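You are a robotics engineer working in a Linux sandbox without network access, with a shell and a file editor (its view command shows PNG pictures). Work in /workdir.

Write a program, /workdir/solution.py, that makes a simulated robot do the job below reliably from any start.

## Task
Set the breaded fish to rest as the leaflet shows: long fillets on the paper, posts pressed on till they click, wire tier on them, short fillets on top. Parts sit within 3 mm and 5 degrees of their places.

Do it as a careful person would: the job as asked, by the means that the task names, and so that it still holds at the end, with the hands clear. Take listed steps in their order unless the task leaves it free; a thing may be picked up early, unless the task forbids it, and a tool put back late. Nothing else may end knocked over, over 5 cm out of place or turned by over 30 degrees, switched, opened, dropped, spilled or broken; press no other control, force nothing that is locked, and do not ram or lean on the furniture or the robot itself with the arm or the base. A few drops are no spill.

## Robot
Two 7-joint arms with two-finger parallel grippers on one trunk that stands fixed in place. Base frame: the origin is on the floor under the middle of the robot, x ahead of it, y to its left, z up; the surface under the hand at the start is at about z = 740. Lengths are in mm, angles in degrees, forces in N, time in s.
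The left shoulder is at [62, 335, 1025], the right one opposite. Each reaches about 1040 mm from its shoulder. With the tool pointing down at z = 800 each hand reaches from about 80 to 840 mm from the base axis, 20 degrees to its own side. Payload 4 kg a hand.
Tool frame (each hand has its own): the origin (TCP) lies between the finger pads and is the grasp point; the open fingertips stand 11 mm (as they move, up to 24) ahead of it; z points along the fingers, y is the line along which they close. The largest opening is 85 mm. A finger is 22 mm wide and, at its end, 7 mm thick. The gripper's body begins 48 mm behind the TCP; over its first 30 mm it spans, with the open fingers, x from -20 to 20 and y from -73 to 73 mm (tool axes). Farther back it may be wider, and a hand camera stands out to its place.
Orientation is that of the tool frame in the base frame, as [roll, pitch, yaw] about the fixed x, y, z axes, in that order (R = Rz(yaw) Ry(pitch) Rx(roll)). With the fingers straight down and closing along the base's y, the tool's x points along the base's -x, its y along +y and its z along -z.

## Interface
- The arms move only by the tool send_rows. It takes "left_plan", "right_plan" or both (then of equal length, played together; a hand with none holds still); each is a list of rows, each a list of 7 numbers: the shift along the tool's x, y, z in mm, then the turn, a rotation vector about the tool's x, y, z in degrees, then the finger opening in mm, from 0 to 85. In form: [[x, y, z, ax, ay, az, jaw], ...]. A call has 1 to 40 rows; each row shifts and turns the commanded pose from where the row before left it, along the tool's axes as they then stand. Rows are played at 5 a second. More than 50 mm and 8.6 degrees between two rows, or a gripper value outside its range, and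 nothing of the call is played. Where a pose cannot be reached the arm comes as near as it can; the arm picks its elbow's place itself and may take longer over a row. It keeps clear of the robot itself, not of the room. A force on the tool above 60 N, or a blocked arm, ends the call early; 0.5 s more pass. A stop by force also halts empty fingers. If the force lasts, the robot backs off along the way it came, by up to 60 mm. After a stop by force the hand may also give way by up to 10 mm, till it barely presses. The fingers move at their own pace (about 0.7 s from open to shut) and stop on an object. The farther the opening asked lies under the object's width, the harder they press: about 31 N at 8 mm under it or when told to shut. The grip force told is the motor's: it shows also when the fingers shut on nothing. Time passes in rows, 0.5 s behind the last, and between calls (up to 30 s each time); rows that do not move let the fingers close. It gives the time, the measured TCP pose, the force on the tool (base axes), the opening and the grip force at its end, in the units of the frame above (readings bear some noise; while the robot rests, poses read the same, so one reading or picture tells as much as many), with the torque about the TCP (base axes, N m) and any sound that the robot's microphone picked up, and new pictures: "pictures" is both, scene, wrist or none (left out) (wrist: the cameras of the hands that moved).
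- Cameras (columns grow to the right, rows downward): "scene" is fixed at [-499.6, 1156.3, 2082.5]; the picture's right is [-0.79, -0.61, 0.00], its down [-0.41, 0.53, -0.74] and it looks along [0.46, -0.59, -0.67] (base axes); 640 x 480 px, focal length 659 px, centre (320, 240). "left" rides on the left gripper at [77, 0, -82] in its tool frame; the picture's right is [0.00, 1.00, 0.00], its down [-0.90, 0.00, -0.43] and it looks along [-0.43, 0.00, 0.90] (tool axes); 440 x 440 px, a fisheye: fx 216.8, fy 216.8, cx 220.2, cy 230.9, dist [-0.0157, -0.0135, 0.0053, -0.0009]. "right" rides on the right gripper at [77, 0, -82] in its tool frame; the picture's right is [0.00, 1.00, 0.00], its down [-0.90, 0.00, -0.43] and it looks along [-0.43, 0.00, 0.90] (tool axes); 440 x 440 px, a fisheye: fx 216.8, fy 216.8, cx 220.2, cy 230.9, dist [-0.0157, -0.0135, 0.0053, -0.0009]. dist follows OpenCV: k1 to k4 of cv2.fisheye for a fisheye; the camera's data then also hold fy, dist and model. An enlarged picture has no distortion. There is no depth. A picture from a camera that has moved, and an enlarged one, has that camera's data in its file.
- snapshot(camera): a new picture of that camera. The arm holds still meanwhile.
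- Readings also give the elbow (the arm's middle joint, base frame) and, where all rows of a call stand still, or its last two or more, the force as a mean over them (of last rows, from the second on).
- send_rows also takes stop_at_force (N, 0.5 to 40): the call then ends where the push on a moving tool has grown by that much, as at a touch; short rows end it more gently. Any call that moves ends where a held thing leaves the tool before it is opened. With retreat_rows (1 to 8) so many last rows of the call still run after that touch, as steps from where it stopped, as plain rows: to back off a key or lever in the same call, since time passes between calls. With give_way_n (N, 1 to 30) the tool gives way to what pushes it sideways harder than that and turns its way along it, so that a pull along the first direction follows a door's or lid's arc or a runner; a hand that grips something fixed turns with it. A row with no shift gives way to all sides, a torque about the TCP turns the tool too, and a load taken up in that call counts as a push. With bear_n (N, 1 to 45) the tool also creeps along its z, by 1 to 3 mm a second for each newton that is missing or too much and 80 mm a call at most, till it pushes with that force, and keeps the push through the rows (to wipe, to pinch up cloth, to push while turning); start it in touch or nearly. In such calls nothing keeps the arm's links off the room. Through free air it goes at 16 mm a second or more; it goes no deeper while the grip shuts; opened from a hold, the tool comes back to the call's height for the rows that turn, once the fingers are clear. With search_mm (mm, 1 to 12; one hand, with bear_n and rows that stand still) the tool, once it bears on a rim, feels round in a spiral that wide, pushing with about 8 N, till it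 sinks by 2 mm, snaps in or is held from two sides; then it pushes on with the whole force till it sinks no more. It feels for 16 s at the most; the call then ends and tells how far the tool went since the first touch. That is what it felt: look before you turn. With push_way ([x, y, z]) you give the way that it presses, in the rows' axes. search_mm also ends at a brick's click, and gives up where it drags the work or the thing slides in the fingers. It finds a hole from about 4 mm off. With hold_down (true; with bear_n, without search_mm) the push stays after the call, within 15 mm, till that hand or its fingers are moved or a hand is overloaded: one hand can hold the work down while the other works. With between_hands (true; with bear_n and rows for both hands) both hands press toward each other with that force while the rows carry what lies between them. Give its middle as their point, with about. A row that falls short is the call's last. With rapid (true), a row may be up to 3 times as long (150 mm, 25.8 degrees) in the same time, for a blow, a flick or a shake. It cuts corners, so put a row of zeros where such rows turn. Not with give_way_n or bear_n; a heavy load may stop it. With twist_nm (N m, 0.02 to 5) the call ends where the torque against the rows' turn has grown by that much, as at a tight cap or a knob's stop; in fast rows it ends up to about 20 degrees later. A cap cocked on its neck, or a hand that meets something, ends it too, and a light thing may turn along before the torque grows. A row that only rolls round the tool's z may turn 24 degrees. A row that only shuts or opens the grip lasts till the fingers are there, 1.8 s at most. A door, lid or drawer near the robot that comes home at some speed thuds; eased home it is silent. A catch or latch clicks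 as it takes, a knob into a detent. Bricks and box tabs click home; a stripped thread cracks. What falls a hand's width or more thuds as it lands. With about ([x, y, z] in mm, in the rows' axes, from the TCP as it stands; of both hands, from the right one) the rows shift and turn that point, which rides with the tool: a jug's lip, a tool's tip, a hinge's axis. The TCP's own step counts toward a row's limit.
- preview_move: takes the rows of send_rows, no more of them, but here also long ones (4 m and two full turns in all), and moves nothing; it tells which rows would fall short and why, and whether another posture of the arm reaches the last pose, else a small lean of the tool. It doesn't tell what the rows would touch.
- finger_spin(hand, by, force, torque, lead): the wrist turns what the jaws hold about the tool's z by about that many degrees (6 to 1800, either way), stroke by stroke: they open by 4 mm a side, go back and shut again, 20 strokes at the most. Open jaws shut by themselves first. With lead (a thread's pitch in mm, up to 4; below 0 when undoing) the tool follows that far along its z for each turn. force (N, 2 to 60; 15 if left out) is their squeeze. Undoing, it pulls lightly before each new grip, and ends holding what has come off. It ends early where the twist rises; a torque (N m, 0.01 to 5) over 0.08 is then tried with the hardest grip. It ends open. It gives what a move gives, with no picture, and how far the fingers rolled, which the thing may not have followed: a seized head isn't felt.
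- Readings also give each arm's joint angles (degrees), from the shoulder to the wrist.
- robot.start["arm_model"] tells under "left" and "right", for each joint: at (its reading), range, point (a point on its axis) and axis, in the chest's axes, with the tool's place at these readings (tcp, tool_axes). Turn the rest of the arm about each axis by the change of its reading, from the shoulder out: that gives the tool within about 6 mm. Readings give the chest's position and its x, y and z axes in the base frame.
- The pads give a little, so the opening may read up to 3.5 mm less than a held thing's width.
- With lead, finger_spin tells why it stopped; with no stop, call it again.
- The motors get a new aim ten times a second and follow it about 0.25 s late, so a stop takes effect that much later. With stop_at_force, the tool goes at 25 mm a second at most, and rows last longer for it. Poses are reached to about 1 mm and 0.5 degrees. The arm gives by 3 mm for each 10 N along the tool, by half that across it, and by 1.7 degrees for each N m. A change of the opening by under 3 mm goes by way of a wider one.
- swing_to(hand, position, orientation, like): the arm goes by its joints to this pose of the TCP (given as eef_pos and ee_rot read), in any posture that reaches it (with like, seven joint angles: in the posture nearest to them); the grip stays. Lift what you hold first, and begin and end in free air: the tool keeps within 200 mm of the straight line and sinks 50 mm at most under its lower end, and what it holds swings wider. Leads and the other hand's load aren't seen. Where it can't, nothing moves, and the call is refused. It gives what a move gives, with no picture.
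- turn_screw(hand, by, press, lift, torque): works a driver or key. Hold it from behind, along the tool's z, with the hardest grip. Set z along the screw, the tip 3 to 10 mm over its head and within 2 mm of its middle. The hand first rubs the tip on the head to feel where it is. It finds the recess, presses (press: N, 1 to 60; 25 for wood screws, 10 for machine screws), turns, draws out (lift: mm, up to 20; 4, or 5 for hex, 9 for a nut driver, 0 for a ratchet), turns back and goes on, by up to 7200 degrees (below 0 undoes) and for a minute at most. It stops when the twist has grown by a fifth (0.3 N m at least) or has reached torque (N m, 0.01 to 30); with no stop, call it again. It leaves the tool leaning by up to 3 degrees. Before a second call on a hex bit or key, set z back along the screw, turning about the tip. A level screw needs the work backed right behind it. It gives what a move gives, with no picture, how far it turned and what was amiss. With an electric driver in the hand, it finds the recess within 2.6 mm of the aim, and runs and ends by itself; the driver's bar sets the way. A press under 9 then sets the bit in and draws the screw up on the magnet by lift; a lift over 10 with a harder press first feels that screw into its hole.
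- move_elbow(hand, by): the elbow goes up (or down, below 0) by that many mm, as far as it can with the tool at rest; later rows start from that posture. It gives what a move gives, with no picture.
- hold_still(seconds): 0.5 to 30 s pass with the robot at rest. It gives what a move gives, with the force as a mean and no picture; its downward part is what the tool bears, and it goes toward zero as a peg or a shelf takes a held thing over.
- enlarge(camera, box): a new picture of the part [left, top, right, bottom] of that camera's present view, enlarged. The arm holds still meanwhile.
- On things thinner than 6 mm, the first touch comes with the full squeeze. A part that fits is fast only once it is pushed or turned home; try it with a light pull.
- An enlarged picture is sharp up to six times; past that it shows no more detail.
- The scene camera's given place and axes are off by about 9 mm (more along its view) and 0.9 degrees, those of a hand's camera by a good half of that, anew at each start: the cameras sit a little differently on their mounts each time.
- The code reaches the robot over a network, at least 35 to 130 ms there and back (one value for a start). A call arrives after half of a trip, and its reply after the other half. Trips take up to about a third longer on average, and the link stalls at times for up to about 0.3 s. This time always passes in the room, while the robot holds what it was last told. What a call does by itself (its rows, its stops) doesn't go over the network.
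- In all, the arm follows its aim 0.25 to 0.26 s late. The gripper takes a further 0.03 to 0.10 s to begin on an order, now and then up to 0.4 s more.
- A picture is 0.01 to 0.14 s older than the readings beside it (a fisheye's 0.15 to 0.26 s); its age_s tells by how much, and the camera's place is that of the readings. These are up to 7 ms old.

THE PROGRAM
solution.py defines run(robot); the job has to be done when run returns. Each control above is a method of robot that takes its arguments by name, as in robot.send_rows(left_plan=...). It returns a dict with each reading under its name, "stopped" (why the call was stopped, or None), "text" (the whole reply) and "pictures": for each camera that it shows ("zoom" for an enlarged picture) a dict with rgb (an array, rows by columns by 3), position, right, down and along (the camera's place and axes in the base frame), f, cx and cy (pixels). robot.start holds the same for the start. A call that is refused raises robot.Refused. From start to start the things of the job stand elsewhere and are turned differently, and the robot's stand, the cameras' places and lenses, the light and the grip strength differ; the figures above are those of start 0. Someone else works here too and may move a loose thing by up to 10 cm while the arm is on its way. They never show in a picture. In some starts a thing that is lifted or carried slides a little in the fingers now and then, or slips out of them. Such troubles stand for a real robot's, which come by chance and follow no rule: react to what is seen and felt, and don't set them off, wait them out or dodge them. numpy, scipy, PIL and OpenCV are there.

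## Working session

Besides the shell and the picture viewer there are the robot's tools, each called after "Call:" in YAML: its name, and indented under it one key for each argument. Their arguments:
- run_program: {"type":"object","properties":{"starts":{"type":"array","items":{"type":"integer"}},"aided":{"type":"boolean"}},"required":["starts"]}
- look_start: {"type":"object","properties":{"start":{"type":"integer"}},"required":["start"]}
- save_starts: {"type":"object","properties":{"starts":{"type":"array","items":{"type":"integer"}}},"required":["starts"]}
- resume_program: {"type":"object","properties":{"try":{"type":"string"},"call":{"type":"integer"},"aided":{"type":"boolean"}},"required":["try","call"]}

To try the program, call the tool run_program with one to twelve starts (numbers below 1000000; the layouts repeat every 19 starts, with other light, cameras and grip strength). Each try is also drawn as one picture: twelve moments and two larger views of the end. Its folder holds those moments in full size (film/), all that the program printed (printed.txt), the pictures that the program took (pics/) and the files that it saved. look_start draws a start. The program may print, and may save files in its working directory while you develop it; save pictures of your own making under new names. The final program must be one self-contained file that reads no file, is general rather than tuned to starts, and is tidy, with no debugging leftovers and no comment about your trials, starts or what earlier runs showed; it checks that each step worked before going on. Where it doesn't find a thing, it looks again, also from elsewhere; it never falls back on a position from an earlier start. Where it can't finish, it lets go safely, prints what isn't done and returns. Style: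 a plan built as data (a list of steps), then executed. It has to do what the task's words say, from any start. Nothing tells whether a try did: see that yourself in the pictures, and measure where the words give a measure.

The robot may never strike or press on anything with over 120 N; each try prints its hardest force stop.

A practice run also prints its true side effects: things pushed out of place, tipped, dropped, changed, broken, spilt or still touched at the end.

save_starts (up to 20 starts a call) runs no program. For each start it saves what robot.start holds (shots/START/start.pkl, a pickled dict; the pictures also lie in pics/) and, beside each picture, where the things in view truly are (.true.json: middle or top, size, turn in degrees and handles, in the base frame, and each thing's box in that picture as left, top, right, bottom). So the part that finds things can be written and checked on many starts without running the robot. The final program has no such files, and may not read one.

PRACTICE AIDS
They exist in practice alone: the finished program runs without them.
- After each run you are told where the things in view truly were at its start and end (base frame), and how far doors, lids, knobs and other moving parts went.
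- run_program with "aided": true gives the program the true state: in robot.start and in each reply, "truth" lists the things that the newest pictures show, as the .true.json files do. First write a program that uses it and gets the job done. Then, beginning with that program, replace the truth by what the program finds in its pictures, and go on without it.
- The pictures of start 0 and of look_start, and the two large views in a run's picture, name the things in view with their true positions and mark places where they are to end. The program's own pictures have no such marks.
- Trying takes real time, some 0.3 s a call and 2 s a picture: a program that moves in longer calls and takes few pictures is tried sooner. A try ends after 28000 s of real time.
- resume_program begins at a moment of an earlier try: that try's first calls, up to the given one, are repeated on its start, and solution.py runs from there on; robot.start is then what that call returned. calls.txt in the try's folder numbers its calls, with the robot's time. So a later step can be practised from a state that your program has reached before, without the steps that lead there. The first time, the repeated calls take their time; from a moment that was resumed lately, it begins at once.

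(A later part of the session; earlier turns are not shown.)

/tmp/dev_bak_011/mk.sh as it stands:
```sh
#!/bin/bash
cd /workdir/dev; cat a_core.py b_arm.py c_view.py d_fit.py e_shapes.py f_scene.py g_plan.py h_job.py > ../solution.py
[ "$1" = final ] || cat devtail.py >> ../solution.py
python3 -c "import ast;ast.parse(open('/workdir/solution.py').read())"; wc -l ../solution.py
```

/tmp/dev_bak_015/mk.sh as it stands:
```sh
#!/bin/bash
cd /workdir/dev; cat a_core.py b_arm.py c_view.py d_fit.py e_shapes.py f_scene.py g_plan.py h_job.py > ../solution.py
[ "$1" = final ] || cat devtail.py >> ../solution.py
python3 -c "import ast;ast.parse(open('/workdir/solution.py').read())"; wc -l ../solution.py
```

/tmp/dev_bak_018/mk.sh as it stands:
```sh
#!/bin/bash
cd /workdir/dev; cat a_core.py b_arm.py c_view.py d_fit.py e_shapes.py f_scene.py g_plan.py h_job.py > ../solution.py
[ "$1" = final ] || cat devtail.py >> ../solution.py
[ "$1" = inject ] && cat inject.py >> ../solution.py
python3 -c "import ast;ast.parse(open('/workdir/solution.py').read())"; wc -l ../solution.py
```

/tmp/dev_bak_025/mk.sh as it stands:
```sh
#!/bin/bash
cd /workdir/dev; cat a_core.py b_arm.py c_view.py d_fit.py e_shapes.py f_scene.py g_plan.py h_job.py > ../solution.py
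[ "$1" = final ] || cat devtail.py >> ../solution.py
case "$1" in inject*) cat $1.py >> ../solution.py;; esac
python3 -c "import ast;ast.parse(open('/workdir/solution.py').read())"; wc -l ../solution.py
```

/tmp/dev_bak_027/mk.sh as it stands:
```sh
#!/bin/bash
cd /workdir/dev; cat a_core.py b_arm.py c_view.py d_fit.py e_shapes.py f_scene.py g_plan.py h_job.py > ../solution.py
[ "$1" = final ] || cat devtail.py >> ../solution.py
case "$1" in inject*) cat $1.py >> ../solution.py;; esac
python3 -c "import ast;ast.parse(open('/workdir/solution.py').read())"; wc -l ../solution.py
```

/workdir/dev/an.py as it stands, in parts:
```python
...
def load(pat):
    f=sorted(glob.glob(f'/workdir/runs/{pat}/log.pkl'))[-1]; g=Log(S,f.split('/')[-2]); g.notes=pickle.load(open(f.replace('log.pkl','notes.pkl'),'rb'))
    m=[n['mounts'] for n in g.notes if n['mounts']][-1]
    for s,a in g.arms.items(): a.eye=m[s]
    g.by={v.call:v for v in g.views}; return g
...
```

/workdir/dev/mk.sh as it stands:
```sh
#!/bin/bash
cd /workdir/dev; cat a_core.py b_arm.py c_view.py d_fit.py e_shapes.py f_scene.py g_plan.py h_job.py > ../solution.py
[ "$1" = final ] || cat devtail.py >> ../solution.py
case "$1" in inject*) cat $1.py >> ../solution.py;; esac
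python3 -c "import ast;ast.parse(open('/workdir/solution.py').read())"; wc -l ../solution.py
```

```bash
cd /workdir; wc -l runs/036_start328/calls.txt; sed -n 1,5p runs/036_start328/calls.txt | cut -c1-300; cat dev/show.py; cat dev/devtail.py
```

```text
966 runs/036_start328/calls.txt
1 2.4 s move_elbow
2 8.8 s send_rows
3 15.1 s send_rows
4 20.9 s send_rows
5 21.0 s snapshot
from an import *
def truth_at(g,c,kind,pose):
    for i in range(c,max(c-3,-1),-1):
        T=[t for t in g.L[i][2].get('truth') or [] if WORD[kind] in t['name']]
        if T:
            mid=apply(pose,[0,0,{POST:36,TIER:21.5}.get(kind,10.5)]); t=min(T,key=lambda t:np.linalg.norm(mid-t['centre']))
            d=(mid-t['centre']); d=d if kind is POST else turn(z=-yaw_of(pose))[:3,:3]@d
            return f"err {d.round(1)} "+('' if kind is POST else f"{wrap(yaw_of(pose)-t['yaw']):.1f}")+(f" tilt {t['tilt']}/{tilt_of(pose):.0f}" if t['tilt'] or tilt_of(pose)>1 else '')
    return 'no truth'
def show(g,lo=0,hi=1e9,only=None):
    for n in sorted(g.notes,key=lambda n:n['calls'][1]):
        c=n['calls'][1]; nm=n['name']
        if not lo<=c<=hi or nm in('admit','find_large','approach','fits') or only and nm not in only: continue
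        s=''
        if nm=='choose' and not isinstance(n['out'],str):
            m,t=n['out']; s=f"{t[1]} at {t[2][:3,3].round()} {m[1]} jaw {m[3]} lean {tilt_of(m[2]@turn(y=180)):.0f} cost {m[5]:.1f} {'' if m[6] else 'NOT FINAL'}"
        elif nm=='watch':
            a=n['args'][0]; k=KINDS[a[1]]; c2=[t for t in n['things'] if t[1]==a[1]]
            if isinstance(n['out'],str): s=n['out']
            else:
                t=min(c2,key=lambda t:apart(t[2],a[2])); s=f"{a[1]} moved {(inverse(a[2])@t[2])[:3,3].round(1)} {wrap(yaw_of(t[2])-yaw_of(a[2])):.1f} "+truth_at(g,c,k,t[2])
        elif nm=='see_load' and n['held']:
            side,k,load=n['held']; tool=[v for v in g.views if v.call<=c and v.arm.side==side][-1].tool; s=f"{k} load {load[:3,3].round(1)} "+truth_at(g,c,KINDS[k],tool@load)
        elif nm in('check_pan','check_stand','calibrate_camera'):
            s=truth_at(g,c,PAN,scene_of(n).one(PAN).pose)+f" calls {n['calls']}"
        elif nm=='take_stock': s=str([(t[1][:2],*t[2][:2,3].round().astype(int).tolist()) for t in n['things']])
        else: s=f"{[a for a in n['args'] if isinstance(a,(str,int))]} -> {n['out'] if isinstance(n['out'],(str,bool,np.bool_,float)) else ''}"
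        if nm in('watch','see_load','check_pan','check_stand'): s+=' q '+' '.join([f'{f[3]:.2f}' for m in g.notes if m['name']=='fits' for f in m['out'] if f[0]==c][:3])
        print(c,f"t{g.L[c][2].get('time',0):.0f}" if 'time' in g.L[c][2] else '',nm,s)
def calls(g,lo,hi):
    for i in range(lo,hi+1):
        n,k,r,tag=g.L[i]
        if n=='snapshot': print(i,'snapshot',k['camera']); continue
        for s in ('left','right'):
            if s+'_plan' in k or k.get('hand')==s:
                extra=[l[:230] for l in r['text'].split('\n') if not re.match(r'(left|right)[_ ]|time|chest|truth',l)]
                print(i,n[:4],s[0],len(k.get(s+'_plan',[])),{a:b for a,b in k.items() if 'plan' not in a and a!='push_way'},r[s+'_eef_pos'],r[s+'_ee_rot'],'F',r[s+'_ft_force'],'w',r[s+'_grip_width'],*extra)
if __name__=='__main__':
    g=load(sys.argv[1]); a=[int(x) for x in sys.argv[3:]]
    (calls if sys.argv[2:3]==['calls'] else show)(g,*a)


# ======== development only
import pickle as _pickle, time as _time, traceback as _tb
class Recorder:
    def __init__(self, robot):
        self._r=robot; self.start=robot.start; self.Refused=robot.Refused; self.log=[('start',{},self._pack(robot.start),'')]; self.tag=''; self.notes=[]
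    def _pack(self,r):
        r=dict(r)
        r['pictures']={c:{**p,'rgb':cv2.imencode('.png',np.ascontiguousarray(p['rgb']))[1].tobytes()} for c,p in (r.get('pictures') or {}).items()}
        return r
    def __getattr__(self,n):
        f=getattr(self._r,n)
        def g(**k):
            r=f(**k); self.log.append((n,k,self._pack(r),self.tag)); return r
        return g
    def save(self): _pickle.dump(self.log,open('log.pkl','wb')); _pickle.dump(self.notes,open('notes.pkl','wb'))
_run=run
def run(robot):
    robot=Recorder(robot)
    def simple(x):
        if isinstance(x,Thing): return ('Thing',x.kind.name,x.pose.copy(),x.place)
        if isinstance(x,Move): return ('Move',x.arm.side,x.grip,x.jaw,x.spot,x.cost,x.final)
        if isinstance(x,Kind): return x.name
        if isinstance(x,Arm): return x.side
        if isinstance(x,View): return ('View',x.call)
        if isinstance(x,(list,tuple)): return [simple(y) for y in x]
        return x
    v0=View.__init__
    def v1(self,*a): v0(self,*a); self.call=len(robot.log)-1
    View.__init__=v1
    jobs=[]
    def spy(cls,name,state=False):
        f=getattr(cls,name)
        def g(self,*a,**k):
            if cls is Job and not jobs: jobs.append(self)
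            before=simple(a); c0=len(robot.log)-1; out='raised'; t0=_time.process_time()
            if state: robot.tag=name
            try:
                r=f(self,*a,**k); out=simple(r); return r
            except Exception as e:
                out='raised '+repr(e); raise
            finally:
                j=jobs[0] if jobs else None
                robot.notes.append(dict(name=name,calls=(c0,len(robot.log)-1),args=before,out=out,cpu=_time.process_time()-t0,
                    things=simple(j.scene.things) if j else None,held=j and j.held and (j.held.arm.side,j.held.thing.kind.name,j.held.load.copy()),mounts=j and {a.side:a.eye.copy() for a in j.arms}))
        setattr(cls,name,g); return f,g
    for st in PLAN:
        n=st.action.__name__
        if n!='g' and getattr(Job,n).__name__!='g': spy(Job,n,True)
        if n!='g': st.action=getattr(Job,n)
    for n in ('choose','take','see_load','let_go','check_stand','views_round','watch','drag','recover','approach','push_home','side_views','uncover','put_back'):
        if hasattr(Job,n): spy(Job,n)
    for n in ('find_large','admit','take_stock'): spy(Scene,n)
    f0=fit; fits=[]
    def f1(parts,pose,views,*a,**k):
        r=f0(parts,pose,views,*a,**k); fits.append((len(robot.log)-1,[v.call for v in views],r[0],r[1])); return r
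    globals()['fit']=f1; robot.notes.append(dict(name='fits',calls=(0,0),args=[],out=fits,cpu=0,things=None,held=None,mounts=None))
    c0=calibrate
    def c1(arm,views,pan):
        r=c0(arm,views,pan); robot.notes.append(dict(name='calibrate',calls=(len(robot.log)-1,)*2,args=[arm.side,len(views)],out=r,cpu=0,things=None,held=None,mounts=None)); return r
    globals()['calibrate']=c1
    try: _run(robot)
    except Exception: _tb.print_exc(file=__import__('sys').stdout)
    finally: robot.save(); print('calls',len(robot.log),'pics',sum(len(x[2]['pictures']) for x in robot.log),'t',robot.log[-1][2]['time'],'cpu',round(_time.process_time()))
```

```bash
cd /workdir/dev; ./mk.sh
```

```text
1945 ../solution.py
```

Call:
run_program:
  starts: [328,309]
  aided: true

```text
start 328: the program ran to its end; ended at 1680 s after 982 calls; force stops 0; side effects: none; picture: runs/037_start328/film.png
truly, at the start (base frame, mm): lined resting pan middle [428.0, 110.0, 750.0], turned -86.0 degrees; upper wire tier middle [444.0, 482.0, 769.0], turned -1.0 degrees; long breaded fillet middle [526.0, -148.0, 762.0], turned -87.0 degrees; long breaded fillet middle [518.0, -216.0, 762.0], turned 88.0 degrees; long breaded fillet middle [526.0, -284.0, 762.0], turned -92.0 degrees; long breaded fillet middle [518.0, -352.0, 762.0], turned 93.0 degrees; short breaded fillet middle [379.0, -148.0, 762.0], turned -87.0 degrees; short breaded fillet middle [356.0, -375.0, 762.0], turned -72.0 degrees; short breaded fillet middle [379.0, -284.0, 762.0], turned -92.0 degrees; short breaded fillet middle [508.0, -445.0, 750.0], turned -144.0 degrees; rack post middle [275.0, 103.0, 776.0], turned 50.0 degrees; rack post middle [655.0, 426.0, 776.0], turned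 -26.0 degrees; rack post middle [647.0, 358.0, 776.0], turned 93.0 degrees; rack post middle [502.0, 358.0, 784.0], turned -49.0 degrees; black dredging tray middle [460.0, -250.0, 756.0], turned -90.0 degrees; resting stand leaflet middle [806.0, -7.0, 873.0], turned -77.0 degrees
truly, at the end (base frame, mm): lined resting pan middle [428.0, 110.0, 750.0], turned -86.0 degrees; upper wire tier middle [442.0, 477.0, 769.0], turned 1.0 degrees; long breaded fillet middle [426.0, 140.0, 757.0], turned -86.0 degrees; long breaded fillet middle [435.0, 18.0, 757.0], turned -87.0 degrees; long breaded fillet middle [431.0, 80.0, 757.0], turned -85.0 degrees; long breaded fillet middle [422.0, 200.0, 757.0], turned -86.0 degrees; short breaded fillet middle [379.0, -148.0, 762.0], turned -87.0 degrees; short breaded fillet middle [356.0, -375.0, 762.0], turned -72.0 degrees; short breaded fillet middle [379.0, -284.0, 762.0], turned -92.0 degrees; short breaded fillet middle [508.0, -445.0, 750.0], turned -144.0 degrees; rack post middle [335.0, 243.0, 783.0], turned 55.0 degrees; rack post middle [356.0, -36.0, 783.0], turned -81.0 degrees; rack post middle [522.0, -23.0, 783.0], turned 53.0 degrees; rack post middle [500.0, 256.0, 783.0], turned -60.0 degrees; white drying board middle [443.0, 447.0, 750.0], turned -91.0 degrees; black dredging tray middle [460.0, -250.0, 756.0], turned -90.0 degrees
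set the wire tier on the posts: the tier swung down in the fingers
set the wire tier on the posts: the tier swung down in the fingers
set the wire tier on the posts: the tier swung down in the fingers
set the wire tier on the posts: the tier swung down in the fingers
set the wire tier on the posts: the tier swung down in the fingers
set the wire tier on the posts: the tier swung down in the fingers
Not done: set the wire tier on the posts, and the 6 steps after it.
calls 983 pics 162 t 1680.2 cpu 62

start 309: the program ran to its end; ended at 874 s after 480 calls; force stops 0; side effects: none; picture: runs/037_start309/film.png
truly, at the start (base frame, mm): lined resting pan middle [428.0, 110.0, 750.0], turned -86.0 degrees; upper wire tier middle [444.0, 482.0, 769.0], turned -1.0 degrees; long breaded fillet middle [526.0, -148.0, 762.0], turned -87.0 degrees; long breaded fillet middle [518.0, -216.0, 762.0], turned 88.0 degrees; long breaded fillet middle [526.0, -284.0, 762.0], turned -92.0 degrees; long breaded fillet middle [518.0, -352.0, 762.0], turned 93.0 degrees; short breaded fillet middle [379.0, -148.0, 762.0], turned -87.0 degrees; short breaded fillet middle [356.0, -375.0, 762.0], turned -72.0 degrees; short breaded fillet middle [379.0, -284.0, 762.0], turned -92.0 degrees; short breaded fillet middle [508.0, -445.0, 750.0], turned -144.0 degrees; rack post middle [275.0, 103.0, 776.0], turned 50.0 degrees; rack post middle [655.0, 426.0, 776.0], turned -26.0 degrees; rack post middle [647.0, 358.0, 776.0], turned 93.0 degrees; rack post middle [502.0, 358.0, 784.0], turned -49.0 degrees; black dredging tray middle [460.0, -250.0, 756.0], turned -90.0 degrees; resting stand leaflet middle [806.0, -7.0, 873.0], turned -77.0 degrees
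truly, at the end (base frame, mm): lined resting pan middle [428.0, 110.0, 750.0], turned -86.0 degrees; upper wire tier middle [429.0, 110.0, 824.0], turned 94.0 degrees; long breaded fillet middle [426.0, 140.0, 757.0], turned -86.0 degrees; long breaded fillet middle [435.0, 20.0, 757.0], turned -85.0 degrees; long breaded fillet middle [431.0, 80.0, 757.0], turned -85.0 degrees; long breaded fillet middle [422.0, 200.0, 757.0], turned -86.0 degrees; short breaded fillet middle [421.0, 199.0, 819.0], turned -86.0 degrees; short breaded fillet middle [436.0, 20.0, 819.0], turned -85.0 degrees; short breaded fillet middle [431.0, 79.0, 819.0], turned -85.0 degrees; short breaded fillet middle [426.0, 140.0, 819.0], turned -85.0 degrees; rack post middle [334.0, 243.0, 783.0], turned 55.0 degrees; rack post middle [356.0, -36.0, 783.0], turned -82.0 degrees; rack post middle [522.0, -23.0, 783.0], turned 53.0 degrees; rack post middle [500.0, 256.0, 783.0], turned -59.0 degrees; white drying board middle [443.0, 447.0, 750.0], turned -91.0 degrees; black dredging tray middle [460.0, -250.0, 756.0], turned -90.0 degrees
The fish is set to rest.
calls 481 pics 120 t 874.1 cpu 48
```

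```bash
cd /workdir/dev; export OMP_NUM_THREADS=1 OPENBLAS_NUM_THREADS=1; cat an.py | head -40; cat > t_sw9.py <<'E'
from an import *
g=load(sys.argv[1])
k=0
for n in sorted(g.notes,key=lambda n:n['calls'][1]):
    if n['name']=='seat_tier':
        lo,hi=n['calls']; print('== seat_tier',lo,hi,n['out'])
        k+=1
        if str(k) not in sys.argv[2:]: continue
        for i in range(lo,hi+1):
            nm,a,r,tag=g.L[i]
            if nm=='snapshot': continue
            for s in ('left','right'):
                if s+'_plan' in a or a.get('hand')==s:
                    print(i,f"{r['time']:.1f}",nm[:4],s[0],len(a.get(s+'_plan',[])),r[s+'_eef_pos'],r[s+'_ee_rot'],'Fz',r[s+'_ft_force'][2],'tq',round(np.hypot(*r[s+'_wrist_torque'][:2]),2),r[s+'_wrist_torque'][2],'w',r[s+'_grip_width'],'gf',r[s+'_finger_force'],r['stopped'] or '')
E
timeout 550 python3 -u t_sw9.py 037_start328 1
```

```text
import sys,time,re; sys.path.insert(0,'/workdir/dev')
from off import *
from truth import things
S=build('a_core','b_arm','c_view','d_fit','e_shapes','f_scene','g_plan','h_job'); globals().update({k:v for k,v in S.__dict__.items() if not k.startswith('_') and k!='run'})
np.set_printoptions(suppress=True,precision=2,linewidth=160)
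KINDS={k.name:k for k in (LONG,SHORT,PAN,TRAY,POST,TIER,LEAFLET)}
WORD={LONG:'long',SHORT:'short',PAN:'pan',TRAY:'tray',POST:'post',TIER:'tier',LEAFLET:'leaflet'}
def load(pat):
    f=sorted(glob.glob(f'/workdir/runs/{pat}/log.pkl'))[-1]; g=Log(S,f.split('/')[-2]); g.notes=pickle.load(open(f.replace('log.pkl','notes.pkl'),'rb'))
    m=[n['mounts'] for n in g.notes if n['mounts']][-1]
    for s,a in g.arms.items(): a.eye=m[s]
    g.by={v.call:v for v in g.views}; return g
def loads(pat):
    for f in sorted(glob.glob(f'/workdir/runs/{pat}/log.pkl')): yield load(f.split('/')[-2])
def scene_of(note):
    sc=Scene(); sc.things=[Thing(KINDS[k],p,pl) for _,k,p,pl in note['things']]; return sc
def draw(v,things,scale=2,gain=1.0,col=(255,0,255)):
    im=cv2.resize(np.clip(v.rgb*gain,0,255).astype('u1'),None,fx=scale,fy=scale,interpolation=cv2.INTER_CUBIC)
    for t in things:
        for p in t.kind.parts:
            P=apply(t.pose,p.silhouette(apply(inverse(t.pose),v.camera[:3,3]),72)); P=P[v.sees(P)]
            for q in v.project(P): cv2.circle(im,tuple(np.rint((q+.5)*scale-.5).astype(int).tolist()),1,col,-1)
    cv2.putText(im,str(v.call),(5,25),0,.8,(255,255,0),2); return im
== seat_tier 347 383 raised Trouble('the tier swung down in the fingers')
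348 650.1 send l 23 [583.7, 479.1, 896.4] [179.8, -0.3, -91.1] Fz 0.4 tq 0.01 -0.01 w 40.0 gf 0.0 
350 652.1 send l 6 [583.4, 480.7, 833.2] [-179.9, -0.4, -90.6] Fz 0.1 tq 0.04 0.01 w 40.0 gf 0.0 
352 653.7 send l 4 [583.3, 479.4, 822.4] [179.7, -0.4, -91.1] Fz 0.0 tq 0.04 0.03 w 40.0 gf 0.1 
353 654.9 send l 3 [583.6, 480.3, 815.8] [179.7, -0.3, -91.1] Fz 0.1 tq 0.03 0.0 w 40.0 gf 0.0 
354 657.2 send l 9 [582.5, 482.1, 782.0] [179.6, -0.3, -90.6] Fz -0.6 tq 0.02 0.0 w 40.0 gf 0.0 
355 658.5 send l 1 [582.8, 482.1, 782.3] [179.7, -0.3, -90.7] Fz 0.8 tq 0.26 -0.11 w 12.7 gf 19.9 
356 660.5 send l 7 [583.8, 480.8, 806.9] [179.5, -0.2, -90.6] Fz -2.9 tq 0.37 0.02 w 12.7 gf 20.0 
357 662.0 send l 2 [585.6, 480.8, 827.8] [179.5, -0.2, -90.6] Fz -2.0 tq 0.38 0.01 w 12.7 gf 20.3 
358 663.7 send l 2 [585.6, 481.9, 855.9] [179.5, -0.2, -90.6] Fz -2.1 tq 0.37 0.04 w 12.7 gf 19.5 
359 665.5 send l 2 [584.8, 482.2, 886.1] [179.5, -0.2, -90.6] Fz -2.4 tq 0.37 0.0 w 12.7 gf 19.3 
360 667.0 send l 2 [582.3, 479.8, 907.7] [179.5, -0.2, -90.6] Fz -3.5 tq 0.4 0.03 w 13.2 gf 20.0 
361 668.0 send l 2 [581.7, 472.7, 907.0] [179.2, -0.1, -85.8] Fz -2.2 tq 0.35 0.01 w 13.2 gf 20.0 
362 669.1 send l 2 [577.6, 462.5, 906.6] [179.2, -0.1, -78.6] Fz -2.1 tq 0.4 0.0 w 13.2 gf 19.7 
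363 670.2 send l 2 [572.2, 451.7, 905.0] [179.2, 0.0, -71.5] Fz -2.1 tq 0.41 0.02 w 13.2 gf 19.9 
364 671.4 send l 2 [565.2, 440.3, 906.1] [178.8, -0.2, -64.5] Fz -2.8 tq 0.38 -0.01 w 13.2 gf 19.4 
365 672.6 send l 2 [554.6, 427.2, 904.2] [178.6, 0.0, -57.5] Fz -2.1 tq 0.37 0.01 w 13.6 gf 19.5 
366 674.0 send l 2 [542.5, 412.3, 903.3] [178.5, -0.1, -50.2] Fz -2.2 tq 0.39 0.01 w 13.6 gf 20.0 
367 675.3 send l 2 [530.8, 397.4, 903.5] [178.3, 0.0, -43.4] Fz -3.0 tq 0.35 0.01 w 13.6 gf 19.7 
368 677.0 send l 2 [516.4, 381.6, 900.4] [178.1, -0.1, -36.0] Fz -2.7 tq 0.37 0.03 w 13.6 gf 19.5 
369 678.6 send l 2 [500.6, 364.4, 900.6] [178.2, -0.1, -29.2] Fz -2.8 tq 0.38 0.02 w 13.6 gf 19.5 
370 680.2 send l 2 [483.2, 343.1, 900.5] [177.5, -0.1, -22.0] Fz -3.7 tq 0.37 0.01 w 13.6 gf 20.1 
371 681.9 send l 2 [465.6, 320.6, 900.4] [177.6, -0.3, -15.2] Fz -2.5 tq 0.36 0.0 w 13.6 gf 20.1 
372 683.8 send l 2 [446.9, 296.5, 900.2] [177.4, -0.1, -8.0] Fz -3.0 tq 0.35 0.05 w 14.3 gf 20.6 
373 685.9 send l 2 [428.8, 270.4, 898.8] [177.2, 0.1, -0.7] Fz -1.6 tq 0.16 -0.06 w 17.4 gf 19.7 
374 687.1 send l 3 [428.9, 270.0, 898.1] [179.7, -0.5, -0.7] Fz -0.6 tq 0.04 0.06 w 17.4 gf 19.6 
375 688.3 send l 3 [428.7, 269.8, 898.2] [-176.8, -0.1, -0.8] Fz -2.7 tq 0.16 -0.03 w 16.4 gf 19.5 
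376 689.5 send l 3 [428.7, 270.0, 897.8] [-173.8, -0.2, -0.7] Fz -1.5 tq 0.08 -0.03 w 16.2 gf 20.0 
377 690.7 send l 3 [429.0, 270.0, 897.7] [-170.9, -0.2, -0.6] Fz -1.0 tq 0.1 -0.04 w 15.5 gf 19.9 
378 691.9 send l 3 [429.2, 270.3, 897.6] [-167.9, -0.3, -0.7] Fz -2.5 tq 0.11 0.02 w 14.7 gf 20.0 
379 693.1 send l 3 [428.1, 270.2, 897.6] [-164.6, -0.1, -0.6] Fz -2.3 tq 0.13 -0.05 w 14.4 gf 20.0 
380 694.3 send l 3 [428.4, 270.3, 897.2] [-161.7, -0.2, -0.9] Fz -1.9 tq 0.17 -0.01 w 13.5 gf 20.2 
381 695.5 send l 3 [428.5, 269.9, 897.0] [-158.7, -0.3, -0.9] Fz -2.2 tq 0.16 -0.06 w 12.9 gf 19.6 
382 696.7 send l 3 [428.6, 270.6, 898.1] [-156.4, -0.3, -0.8] Fz -0.3 tq 0.18 -0.01 w 12.9 gf 20.0 
383 703.5 send l 31 [429.0, 268.5, 896.3] [177.6, 0.0, -0.9] Fz -2.5 tq 0.37 -0.02 w 12.9 gf 19.7 
== seat_tier 416 467 False
== seat_tier 467 474 False
== seat_tier 474 509 raised Trouble('the tier swung down in the fingers')
== seat_tier 552 558 False
== seat_tier 558 564 False
== seat_tier 564 598 raised Trouble('the tier swung down in the fingers')
== seat_tier 629 635 False
== seat_tier 635 641 False
== seat_tier 641 676 raised Trouble('the tier swung down in the fingers')
== seat_tier 714 736 False
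== seat_tier 736 763 False
== seat_tier 763 771 False
== seat_tier 771 806 raised Trouble('the tier swung down in the fingers')
== seat_tier 838 862 False
== seat_tier 862 889 False
== seat_tier 889 898 False
== seat_tier 898 933 raised Trouble('the tier swung down in the fingers')
== seat_tier 969 973 False
== seat_tier 973 979 False
```

```bash
cd /workdir/dev; export OMP_NUM_THREADS=1 OPENBLAS_NUM_THREADS=1; cat e_shapes.py; cat exp_tier.py; ls ../runs/*/log.pkl | wc -l
```

```text
# ---------------------------------------------------------------- the things of the job

TABLE = 740.0
PAPER, LINER, BOARD, SEAT, TIER_SEAT, WIRES = 6.4, 12.0, 8.0, 7.0, 62.5, 6.0  # heights of what things rest on
SLOTS = (-90.0, -30.0, 30.0, 90.0)  # along the pan, for either kind of fillet
STUDS = tuple(itertools.product((-140.0, 140.0), (83.0, -83.0)))

BRIGHT, DARK = [(0.33, 0.33, 0.33)], [(-0.33, -0.33, -0.33)]
WARM, COLD, RED = [(1.0, 0.0, -1.0)], [(-1.0, 0.0, 1.0)], [(0.6, -0.6, 0.0)]
GOLDEN = [(0.6, 1.0, -0.6), (0.6, 1.4, -2.0), (0.4, 0.6, 0.0), (4.0, -3.5, 0.7)]  # the last one shows against wood


@dataclass(eq=False)
class Kind:
    name: str
    parts: list         # what the cameras see of it
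    boxes: np.ndarray   # what is solid of it: low and high corners
    sure: float         # the quality of a fit from which it counts as seen
    width: float = 0.0  # what the fingers read when they hold it

    @cached_property
    def cloud(self):
        """Points all over the solid boxes."""
        return np.concatenate([skin(box, 3.0 if np.abs(self.boxes).max() < 100 else 8.0) for box in self.boxes])


@dataclass(eq=False)
class Thing:
    kind: Kind
    pose: np.ndarray
    place: int = None  # the number of the place that it is given to
    laid: int = 0      # how often it has been set down there

    @property
    def fallen(self):
        return self.kind is POST and tilt_of(self.pose) > 20.0

    @property
    def propped(self):
        """Whether it is a fillet that rests on a rim or on another fillet."""
        return self.kind in FILLETS and tilt_of(self.pose) > 0.1

    @property
    def on_wires(self):
        """Whether it lies on the tier, where what shows through from below can pass for a fillet."""
        return self.pose[2, 3] > TABLE + TIER_SEAT

    @property
    def cloud(self):
        return apply(self.pose, self.kind.cloud)

    def covers(self, points, half_x, half_y):
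        """Which points lie over a rectangle round the thing's middle."""
        return (np.abs(apply(inverse(self.pose), points)[..., :2]) < [half_x, half_y]).all(-1)

    def overlaps(self, other):
        """Whether the two take up much the same room."""
        middles = [apply(thing.pose, thing.kind.boxes.mean(1)) for thing in (self, other)]
        return np.linalg.norm((middles[0][:, None] - middles[1]) * [1.0, 1.0, 1.4], axis=2).min() < 19.0


def block(half_x, half_y, *heights):
    return np.array(list(itertools.product((-half_x, half_x), (-half_y, half_y), heights)), float)


def lathe(*rings):
    """A round body from its rings along z: (radius, height)."""
    angles = np.linspace(0, 2 * np.pi, 24, endpoint=False)
    return np.array([(r * np.cos(a), r * np.sin(a), z) for r, z in rings for a in angles])


def walls(half_x, half_y, thickness, height):
    x, y = half_x - thickness, half_y - thickness
    return np.array([[[-half_x, y, 0], [half_x, half_y, height]], [[-half_x, -half_y, 0], [half_x, -y, height]],
                     [[x, -half_y, 0], [half_x, half_y, height]], [[-half_x, -half_y, 0], [-x, half_y, height]]])


def fillet_kind(name, sections):
    """A fillet from its rounded cross-sections, from head to tail: (y, left, right, bottom, top)."""
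    angles = np.linspace(0, 2 * np.pi, 16, endpoint=False)
    across, up = (np.sign(v) * np.abs(v) ** (2 / 3) / 2 + 0.5 for v in (np.cos(angles), np.sin(angles)))
    points = [np.stack([left + (right - left) * across, np.full(16, y), low + (top - low) * up], 1)
              for y, left, right, low, top in sections]
    boxes = [[[(a[1] + b[1]) / 2, a[0], 0], [(a[2] + b[2]) / 2, b[0], max(a[4], b[4])]]
             for a, b in zip(sections, sections[1:])]
    return Kind(name, [Part(np.concatenate(points), GOLDEN)], np.array(boxes, float), 0.44, 38.5)


LONG = fillet_kind("long fillet", [
    (-68.6, -2.7, 2.4, 4.8, 11.6), (-58.1, -16, 15.6, 1, 15.5), (-42.1, -21.4, 20.9, 0, 17.5),
    (-20.1, -19.7, 19.6, 0, 20.4), (7.9, -17.5, 18.2, 0, 19.9), (39.9, -16.4, 17.2, 0, 15),
    (61.9, -9.6, 11.8, 1, 13.1), (67.9, -7.7, 6.6, 1.9, 10.7)])
SHORT = fillet_kind("short fillet", [
    (-43.9, -0.5, 9.5, 7.8, 10.9), (-38.9, -9.9, 15.2, 0.9, 16.1), (-26, -19.4, 18.3, 0.9, 18.1),
    (-13.6, -19.7, 19.7, 3.2, 17.1), (5.7, -17.1, 17.2, 0.9, 16), (29.6, -13.5, 15.5, 0.2, 15.7),
    (35.9, -10.1, 14.6, 0.7, 12.3), (43.2, 2.5, 12.3, 2.9, 8.9)])
FILLETS = (LONG, SHORT)
PAN = Kind("pan", [Part(block(125.8, 93.9, PAPER), BRIGHT, 0.04, 0.25)], walls(162.5, 106, 5, 19.5), 0.5)
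TRAY = Kind("tray", [Part(block(161.5, 173.5, 29.0), COLD, 0.02, 0.25), Part(block(146.5, 159, LINER), WARM)],
            walls(158, 170.5, 5, 32), 0.33)
POST = Kind("post", [Part(lathe((9.5, 0.7), (9.5, 55.5)), DARK, 0.1, 0.35)],
            np.array([[[-8, -8, 0], [8, 8, 55]], [[-3, -3, 55], [3, 3, 72]]], float), 0.45, 19.0)
PIN = Part(lathe((3.5, 55), (3.5, 66), (1.0, 72)), BRIGHT + COLD, 0.1)
FOOT = Part(lathe((9.5, 0.7), (9.5, 8)), DARK, 0.1, 0.5)
HANDLE = np.concatenate([block(6.4, 26.5, 32.3, 40.5), block(3.3, 29.6, 32.3, 40.5), block(3.3, 26.5, 29.2, 43.6)])
TIER = Kind("tier", [Part(apply(shift(x), HANDLE), RED, 0.03, 0.25) for x in (-140, 140)],
            np.array([[[-150, -93, 0], [150, 93, WIRES]], [[-147, -40, 0], [-133, 40, 43]],
                      [[133, -40, 0], [147, 40, 43]]], float), 0.45, 13.0)
LEAFLET = Kind("leaflet", [Part(np.array([[x, y, 2.04 * y] for x in (-210, 210) for y in (0, 130)]), COLD, 0.02, 0.3)],
               np.array([[[-212, 13 * k, 26.5 * k], [212, 193 - 6 * k, 26.5 * (k + 1)]] for k in range(10)]), 0.3)



def run(robot):
    readings=dict(robot.start); right,arm=[Arm(robot,s,readings) for s in ('right','left')]
    def tier():
        r=arm.call('snapshot',camera='left'); t=[t for t in r['truth'] if 'tier' in t['name']][0]; return t
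    arm.jaw=40; arm.straighten()
    arm.move(shift(480,480,1000)@pointing(180))
    for y,depth,jaws in ((0,11,(0,7,8.5)),(0,5,(0,7,8.5,10)),(0,0,(0,7,8.5,10)),(0,-4,(0,7,8.5,10)),(43,-4,(0,0.6,1.5)),(-43,-4,(0,))):
        for jaw in jaws:
            t=tier(); P=flat(*t['centre'][:2],748,t['yaw'])
            opts=[P@shift(x,y,36.4+depth)@pointing(yaw) for x in (-140,140) for yaw in (90,-90)]
            tool=max(opts,key=lambda p:min(arm.room(p),20)-apart(p,arm.aim)/50-mismatch(p,arm.aim)[1]/100)
            arm.jaw=36; arm.move(raised(tool,50)); arm.ease(tool,(30,15)); arm.lower(arm.pose[2,3]-tool[2,3],6.0)
            off=(inverse(P)@arm.pose)[:3,3].round(1)
            arm.grip(jaw); w0=arm.width; f0=readings['left_finger_force']
            arm.move(raised(arm.aim,50),pace=10)
            out=[]
            for k in range(2):
                arm.play([arm.aim]*15); t=tier(); out.append((arm.width,t['tilt'],t['centre'][2],round(float(np.hypot(*readings['left_wrist_torque'][:2])),2)))
            if jaw==0:
                for k in range(2):
                    arm.play([raised(arm.aim,12*(-1)**k*(i%2)) for i in range(1,9)])
                t=tier(); out.append(('shaken',arm.width,t['tilt'],t['centre'][2]))
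            print(y,depth,'jaw',jaw,off,'w',w0,'F',f0,out)
            arm.lower(56,5.0); arm.grip(36); arm.move(raised(arm.aim,50))
81
```

```bash
cd /workdir/dev; export OMP_NUM_THREADS=1 OPENBLAS_NUM_THREADS=1; cat > t_sw10.py <<'E'
import glob,pickle,numpy as np
rows=[]
for f in sorted(glob.glob('/workdir/runs/*/log.pkl')):
    name=f.split('/')[-2]
    if int(name[:3])<12: continue
    try: L=pickle.load(open(f,'rb'))
    except Exception as e: continue
    seg=None;out=[]
    for i,(nm,a,r,tag) in enumerate(L):
        if tag not in('seat_tier',): continue
        hs=[s for s in('left','right') if s+'_finger_force' in r and r[s+'_finger_force']>10 and 10<r[s+'_grip_width']<22]
        if hs:
            s=hs[0]
            if seg is None: seg=[]
            seg.append((r['time'],r[s+'_grip_width'],r[s+'_finger_force'],np.hypot(*r[s+'_wrist_torque'][:2])))
        elif seg and 'left_finger_force' in r and 'right_finger_force' in r:
            out.append(np.array(seg)); seg=None
    for A in out[:1]:
        if len(A)<8: continue
        t=A[:,0]-A[0,0]
        first=lambda w:(round(t[np.argmax(A[:,1]>w)]) if (A[:,1]>w).any() else None)
        rows.append((round(np.median(A[:,2]),1),name,len(out),'dur',round(t[-1]),'w0',A[0,1],'max',A[:,1].max(),'t+.4',first(A[0,1]+.4),'t+.8',first(A[0,1]+.8),'t+1.5',first(A[0,1]+1.5)))
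for r in sorted(rows): print(*r)
E
timeout 550 python3 -u t_sw10.py
```

```text
19.8 015_start91 1 dur 29 w0 13.0 max 16.3 t+.4 8 t+.8 8 t+1.5 8
19.8 020_start91 1 dur 87 w0 12.7 max 15.5 t+.4 2 t+.8 24 t+1.5 24
19.8 037_start328 6 dur 90 w0 12.7 max 17.4 t+.4 8 t+.8 14 t+1.5 25
20.1 022_start234 2 dur 158 w0 12.9 max 17.2 t+.4 35 t+.8 35 t+1.5 35
20.6 016_start106 1 dur 27 w0 12.7 max 13.7 t+.4 2 t+.8 7 t+1.5 None
20.8 037_start309 1 dur 50 w0 12.6 max 13.9 t+.4 10 t+.8 17 t+1.5 None
21.7 022_start230 2 dur 118 w0 12.8 max 17.1 t+.4 21 t+.8 21 t+1.5 21
22.8 016_start105 1 dur 28 w0 12.7 max 13.2 t+.4 8 t+.8 None t+1.5 None
22.8 020_start232 2 dur 130 w0 12.8 max 17.3 t+.4 42 t+.8 42 t+1.5 42
22.8 026_start244 1 dur 60 w0 12.4 max 12.8 t+.4 None t+.8 None t+1.5 None
22.9 014_start57 1 dur 26 w0 12.9 max 13.0 t+.4 None t+.8 None t+1.5 None
23.7 014_start51 1 dur 35 w0 12.7 max 13.2 t+.4 2 t+.8 None t+1.5 None
24.0 012_start51 8 dur 27 w0 12.6 max 13.0 t+.4 None t+.8 None t+1.5 None
24.9 016_start108 1 dur 37 w0 12.8 max 13.2 t+.4 None t+.8 None t+1.5 None
24.9 033_start300 1 dur 49 w0 12.6 max 12.7 t+.4 None t+.8 None t+1.5 None
24.9 034_start300 1 dur 49 w0 12.2 max 13.0 t+.4 2 t+.8 None t+1.5 None
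25.8 022_start241 3 dur 129 w0 12.8 max 16.6 t+.4 9 t+.8 9 t+1.5 9
25.8 033_start295 1 dur 49 w0 12.5 max 12.5 t+.4 None t+.8 None t+1.5 None
25.9 034_start295 1 dur 47 w0 12.9 max 12.9 t+.4 None t+.8 None t+1.5 None
28.6 033_start306 1 dur 53 w0 12.9 max 12.9 t+.4 None t+.8 None t+1.5 None
28.8 016_start112 1 dur 31 w0 13.0 max 13.0 t+.4 None t+.8 None t+1.5 None
28.8 020_start224 1 dur 90 w0 12.8 max 16.4 t+.4 32 t+.8 32 t+1.5 32
29.0 019_start225 2 dur 30 w0 12.6 max 12.6 t+.4 None t+.8 None t+1.5 None
29.8 015_start79 1 dur 25 w0 12.7 max 12.7 t+.4 None t+.8 None t+1.5 None
30.7 033_start262 1 dur 51 w0 12.4 max 12.8 t+.4 None t+.8 None t+1.5 None
30.8 034_start262 1 dur 52 w0 12.4 max 12.7 t+.4 None t+.8 None t+1.5 None
31.7 024_start240 1 dur 71 w0 12.9 max 12.9 t+.4 None t+.8 None t+1.5 None
32.9 024_start242 1 dur 52 w0 12.8 max 12.8 t+.4 None t+.8 None t+1.5 None
32.9 033_start298 3 dur 77 w0 12.3 max 12.8 t+.4 11 t+.8 None t+1.5 None
33.8 024_start250 1 dur 52 w0 12.6 max 12.6 t+.4 None t+.8 None t+1.5 None
33.9 015_start80 1 dur 28 w0 12.6 max 12.6 t+.4 None t+.8 None t+1.5 None
34.8 015_start71 1 dur 27 w0 12.9 max 12.9 t+.4 None t+.8 None t+1.5 None
34.8 022_start221 2 dur 136 w0 12.6 max 17.4 t+.4 28 t+.8 28 t+1.5 28
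36.0 016_start96 1 dur 26 w0 13.0 max 13.0 t+.4 None t+.8 None t+1.5 None
36.8 014_start65 1 dur 25 w0 12.8 max 12.8 t+.4 None t+.8 None t+1.5 None
36.8 015_start65 1 dur 34 w0 13.2 max 13.2 t+.4 None t+.8 None t+1.5 None
37.8 016_start100 1 dur 26 w0 13.0 max 13.0 t+.4 None t+.8 None t+1.5 None
38.8 016_start103 1 dur 33 w0 12.7 max 12.7 t+.4 None t+.8 None t+1.5 None
38.8 016_start95 1 dur 25 w0 12.8 max 12.8 t+.4 None t+.8 None t+1.5 None
39.7 014_start58 1 dur 26 w0 12.8 max 12.8 t+.4 None t+.8 None t+1.5 None
39.7 015_start58 1 dur 26 w0 12.6 max 12.6 t+.4 None t+.8 None t+1.5 None
39.7 015_start82 1 dur 26 w0 12.8 max 12.8 t+.4 None t+.8 None t+1.5 None
39.8 016_start111 1 dur 29 w0 12.7 max 12.7 t+.4 None t+.8 None t+1.5 None
39.8 033_start263 1 dur 60 w0 12.9 max 12.9 t+.4 None t+.8 None t+1.5 None
39.8 034_start263 1 dur 58 w0 12.5 max 12.8 t+.4 None t+.8 None t+1.5 None
41.7 016_start113 1 dur 27 w0 12.8 max 12.8 t+.4 None t+.8 None t+1.5 None
42.8 026_start273 1 dur 55 w0 12.4 max 12.9 t+.4 26 t+.8 None t+1.5 None
43.8 015_start74 1 dur 28 w0 12.5 max 12.5 t+.4 None t+.8 None t+1.5 None
43.8 026_start272 1 dur 57 w0 12.2 max 12.9 t+.4 25 t+.8 None t+1.5 None
44.8 026_start248 1 dur 46 w0 12.4 max 12.9 t+.4 24 t+.8 None t+1.5 None
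```

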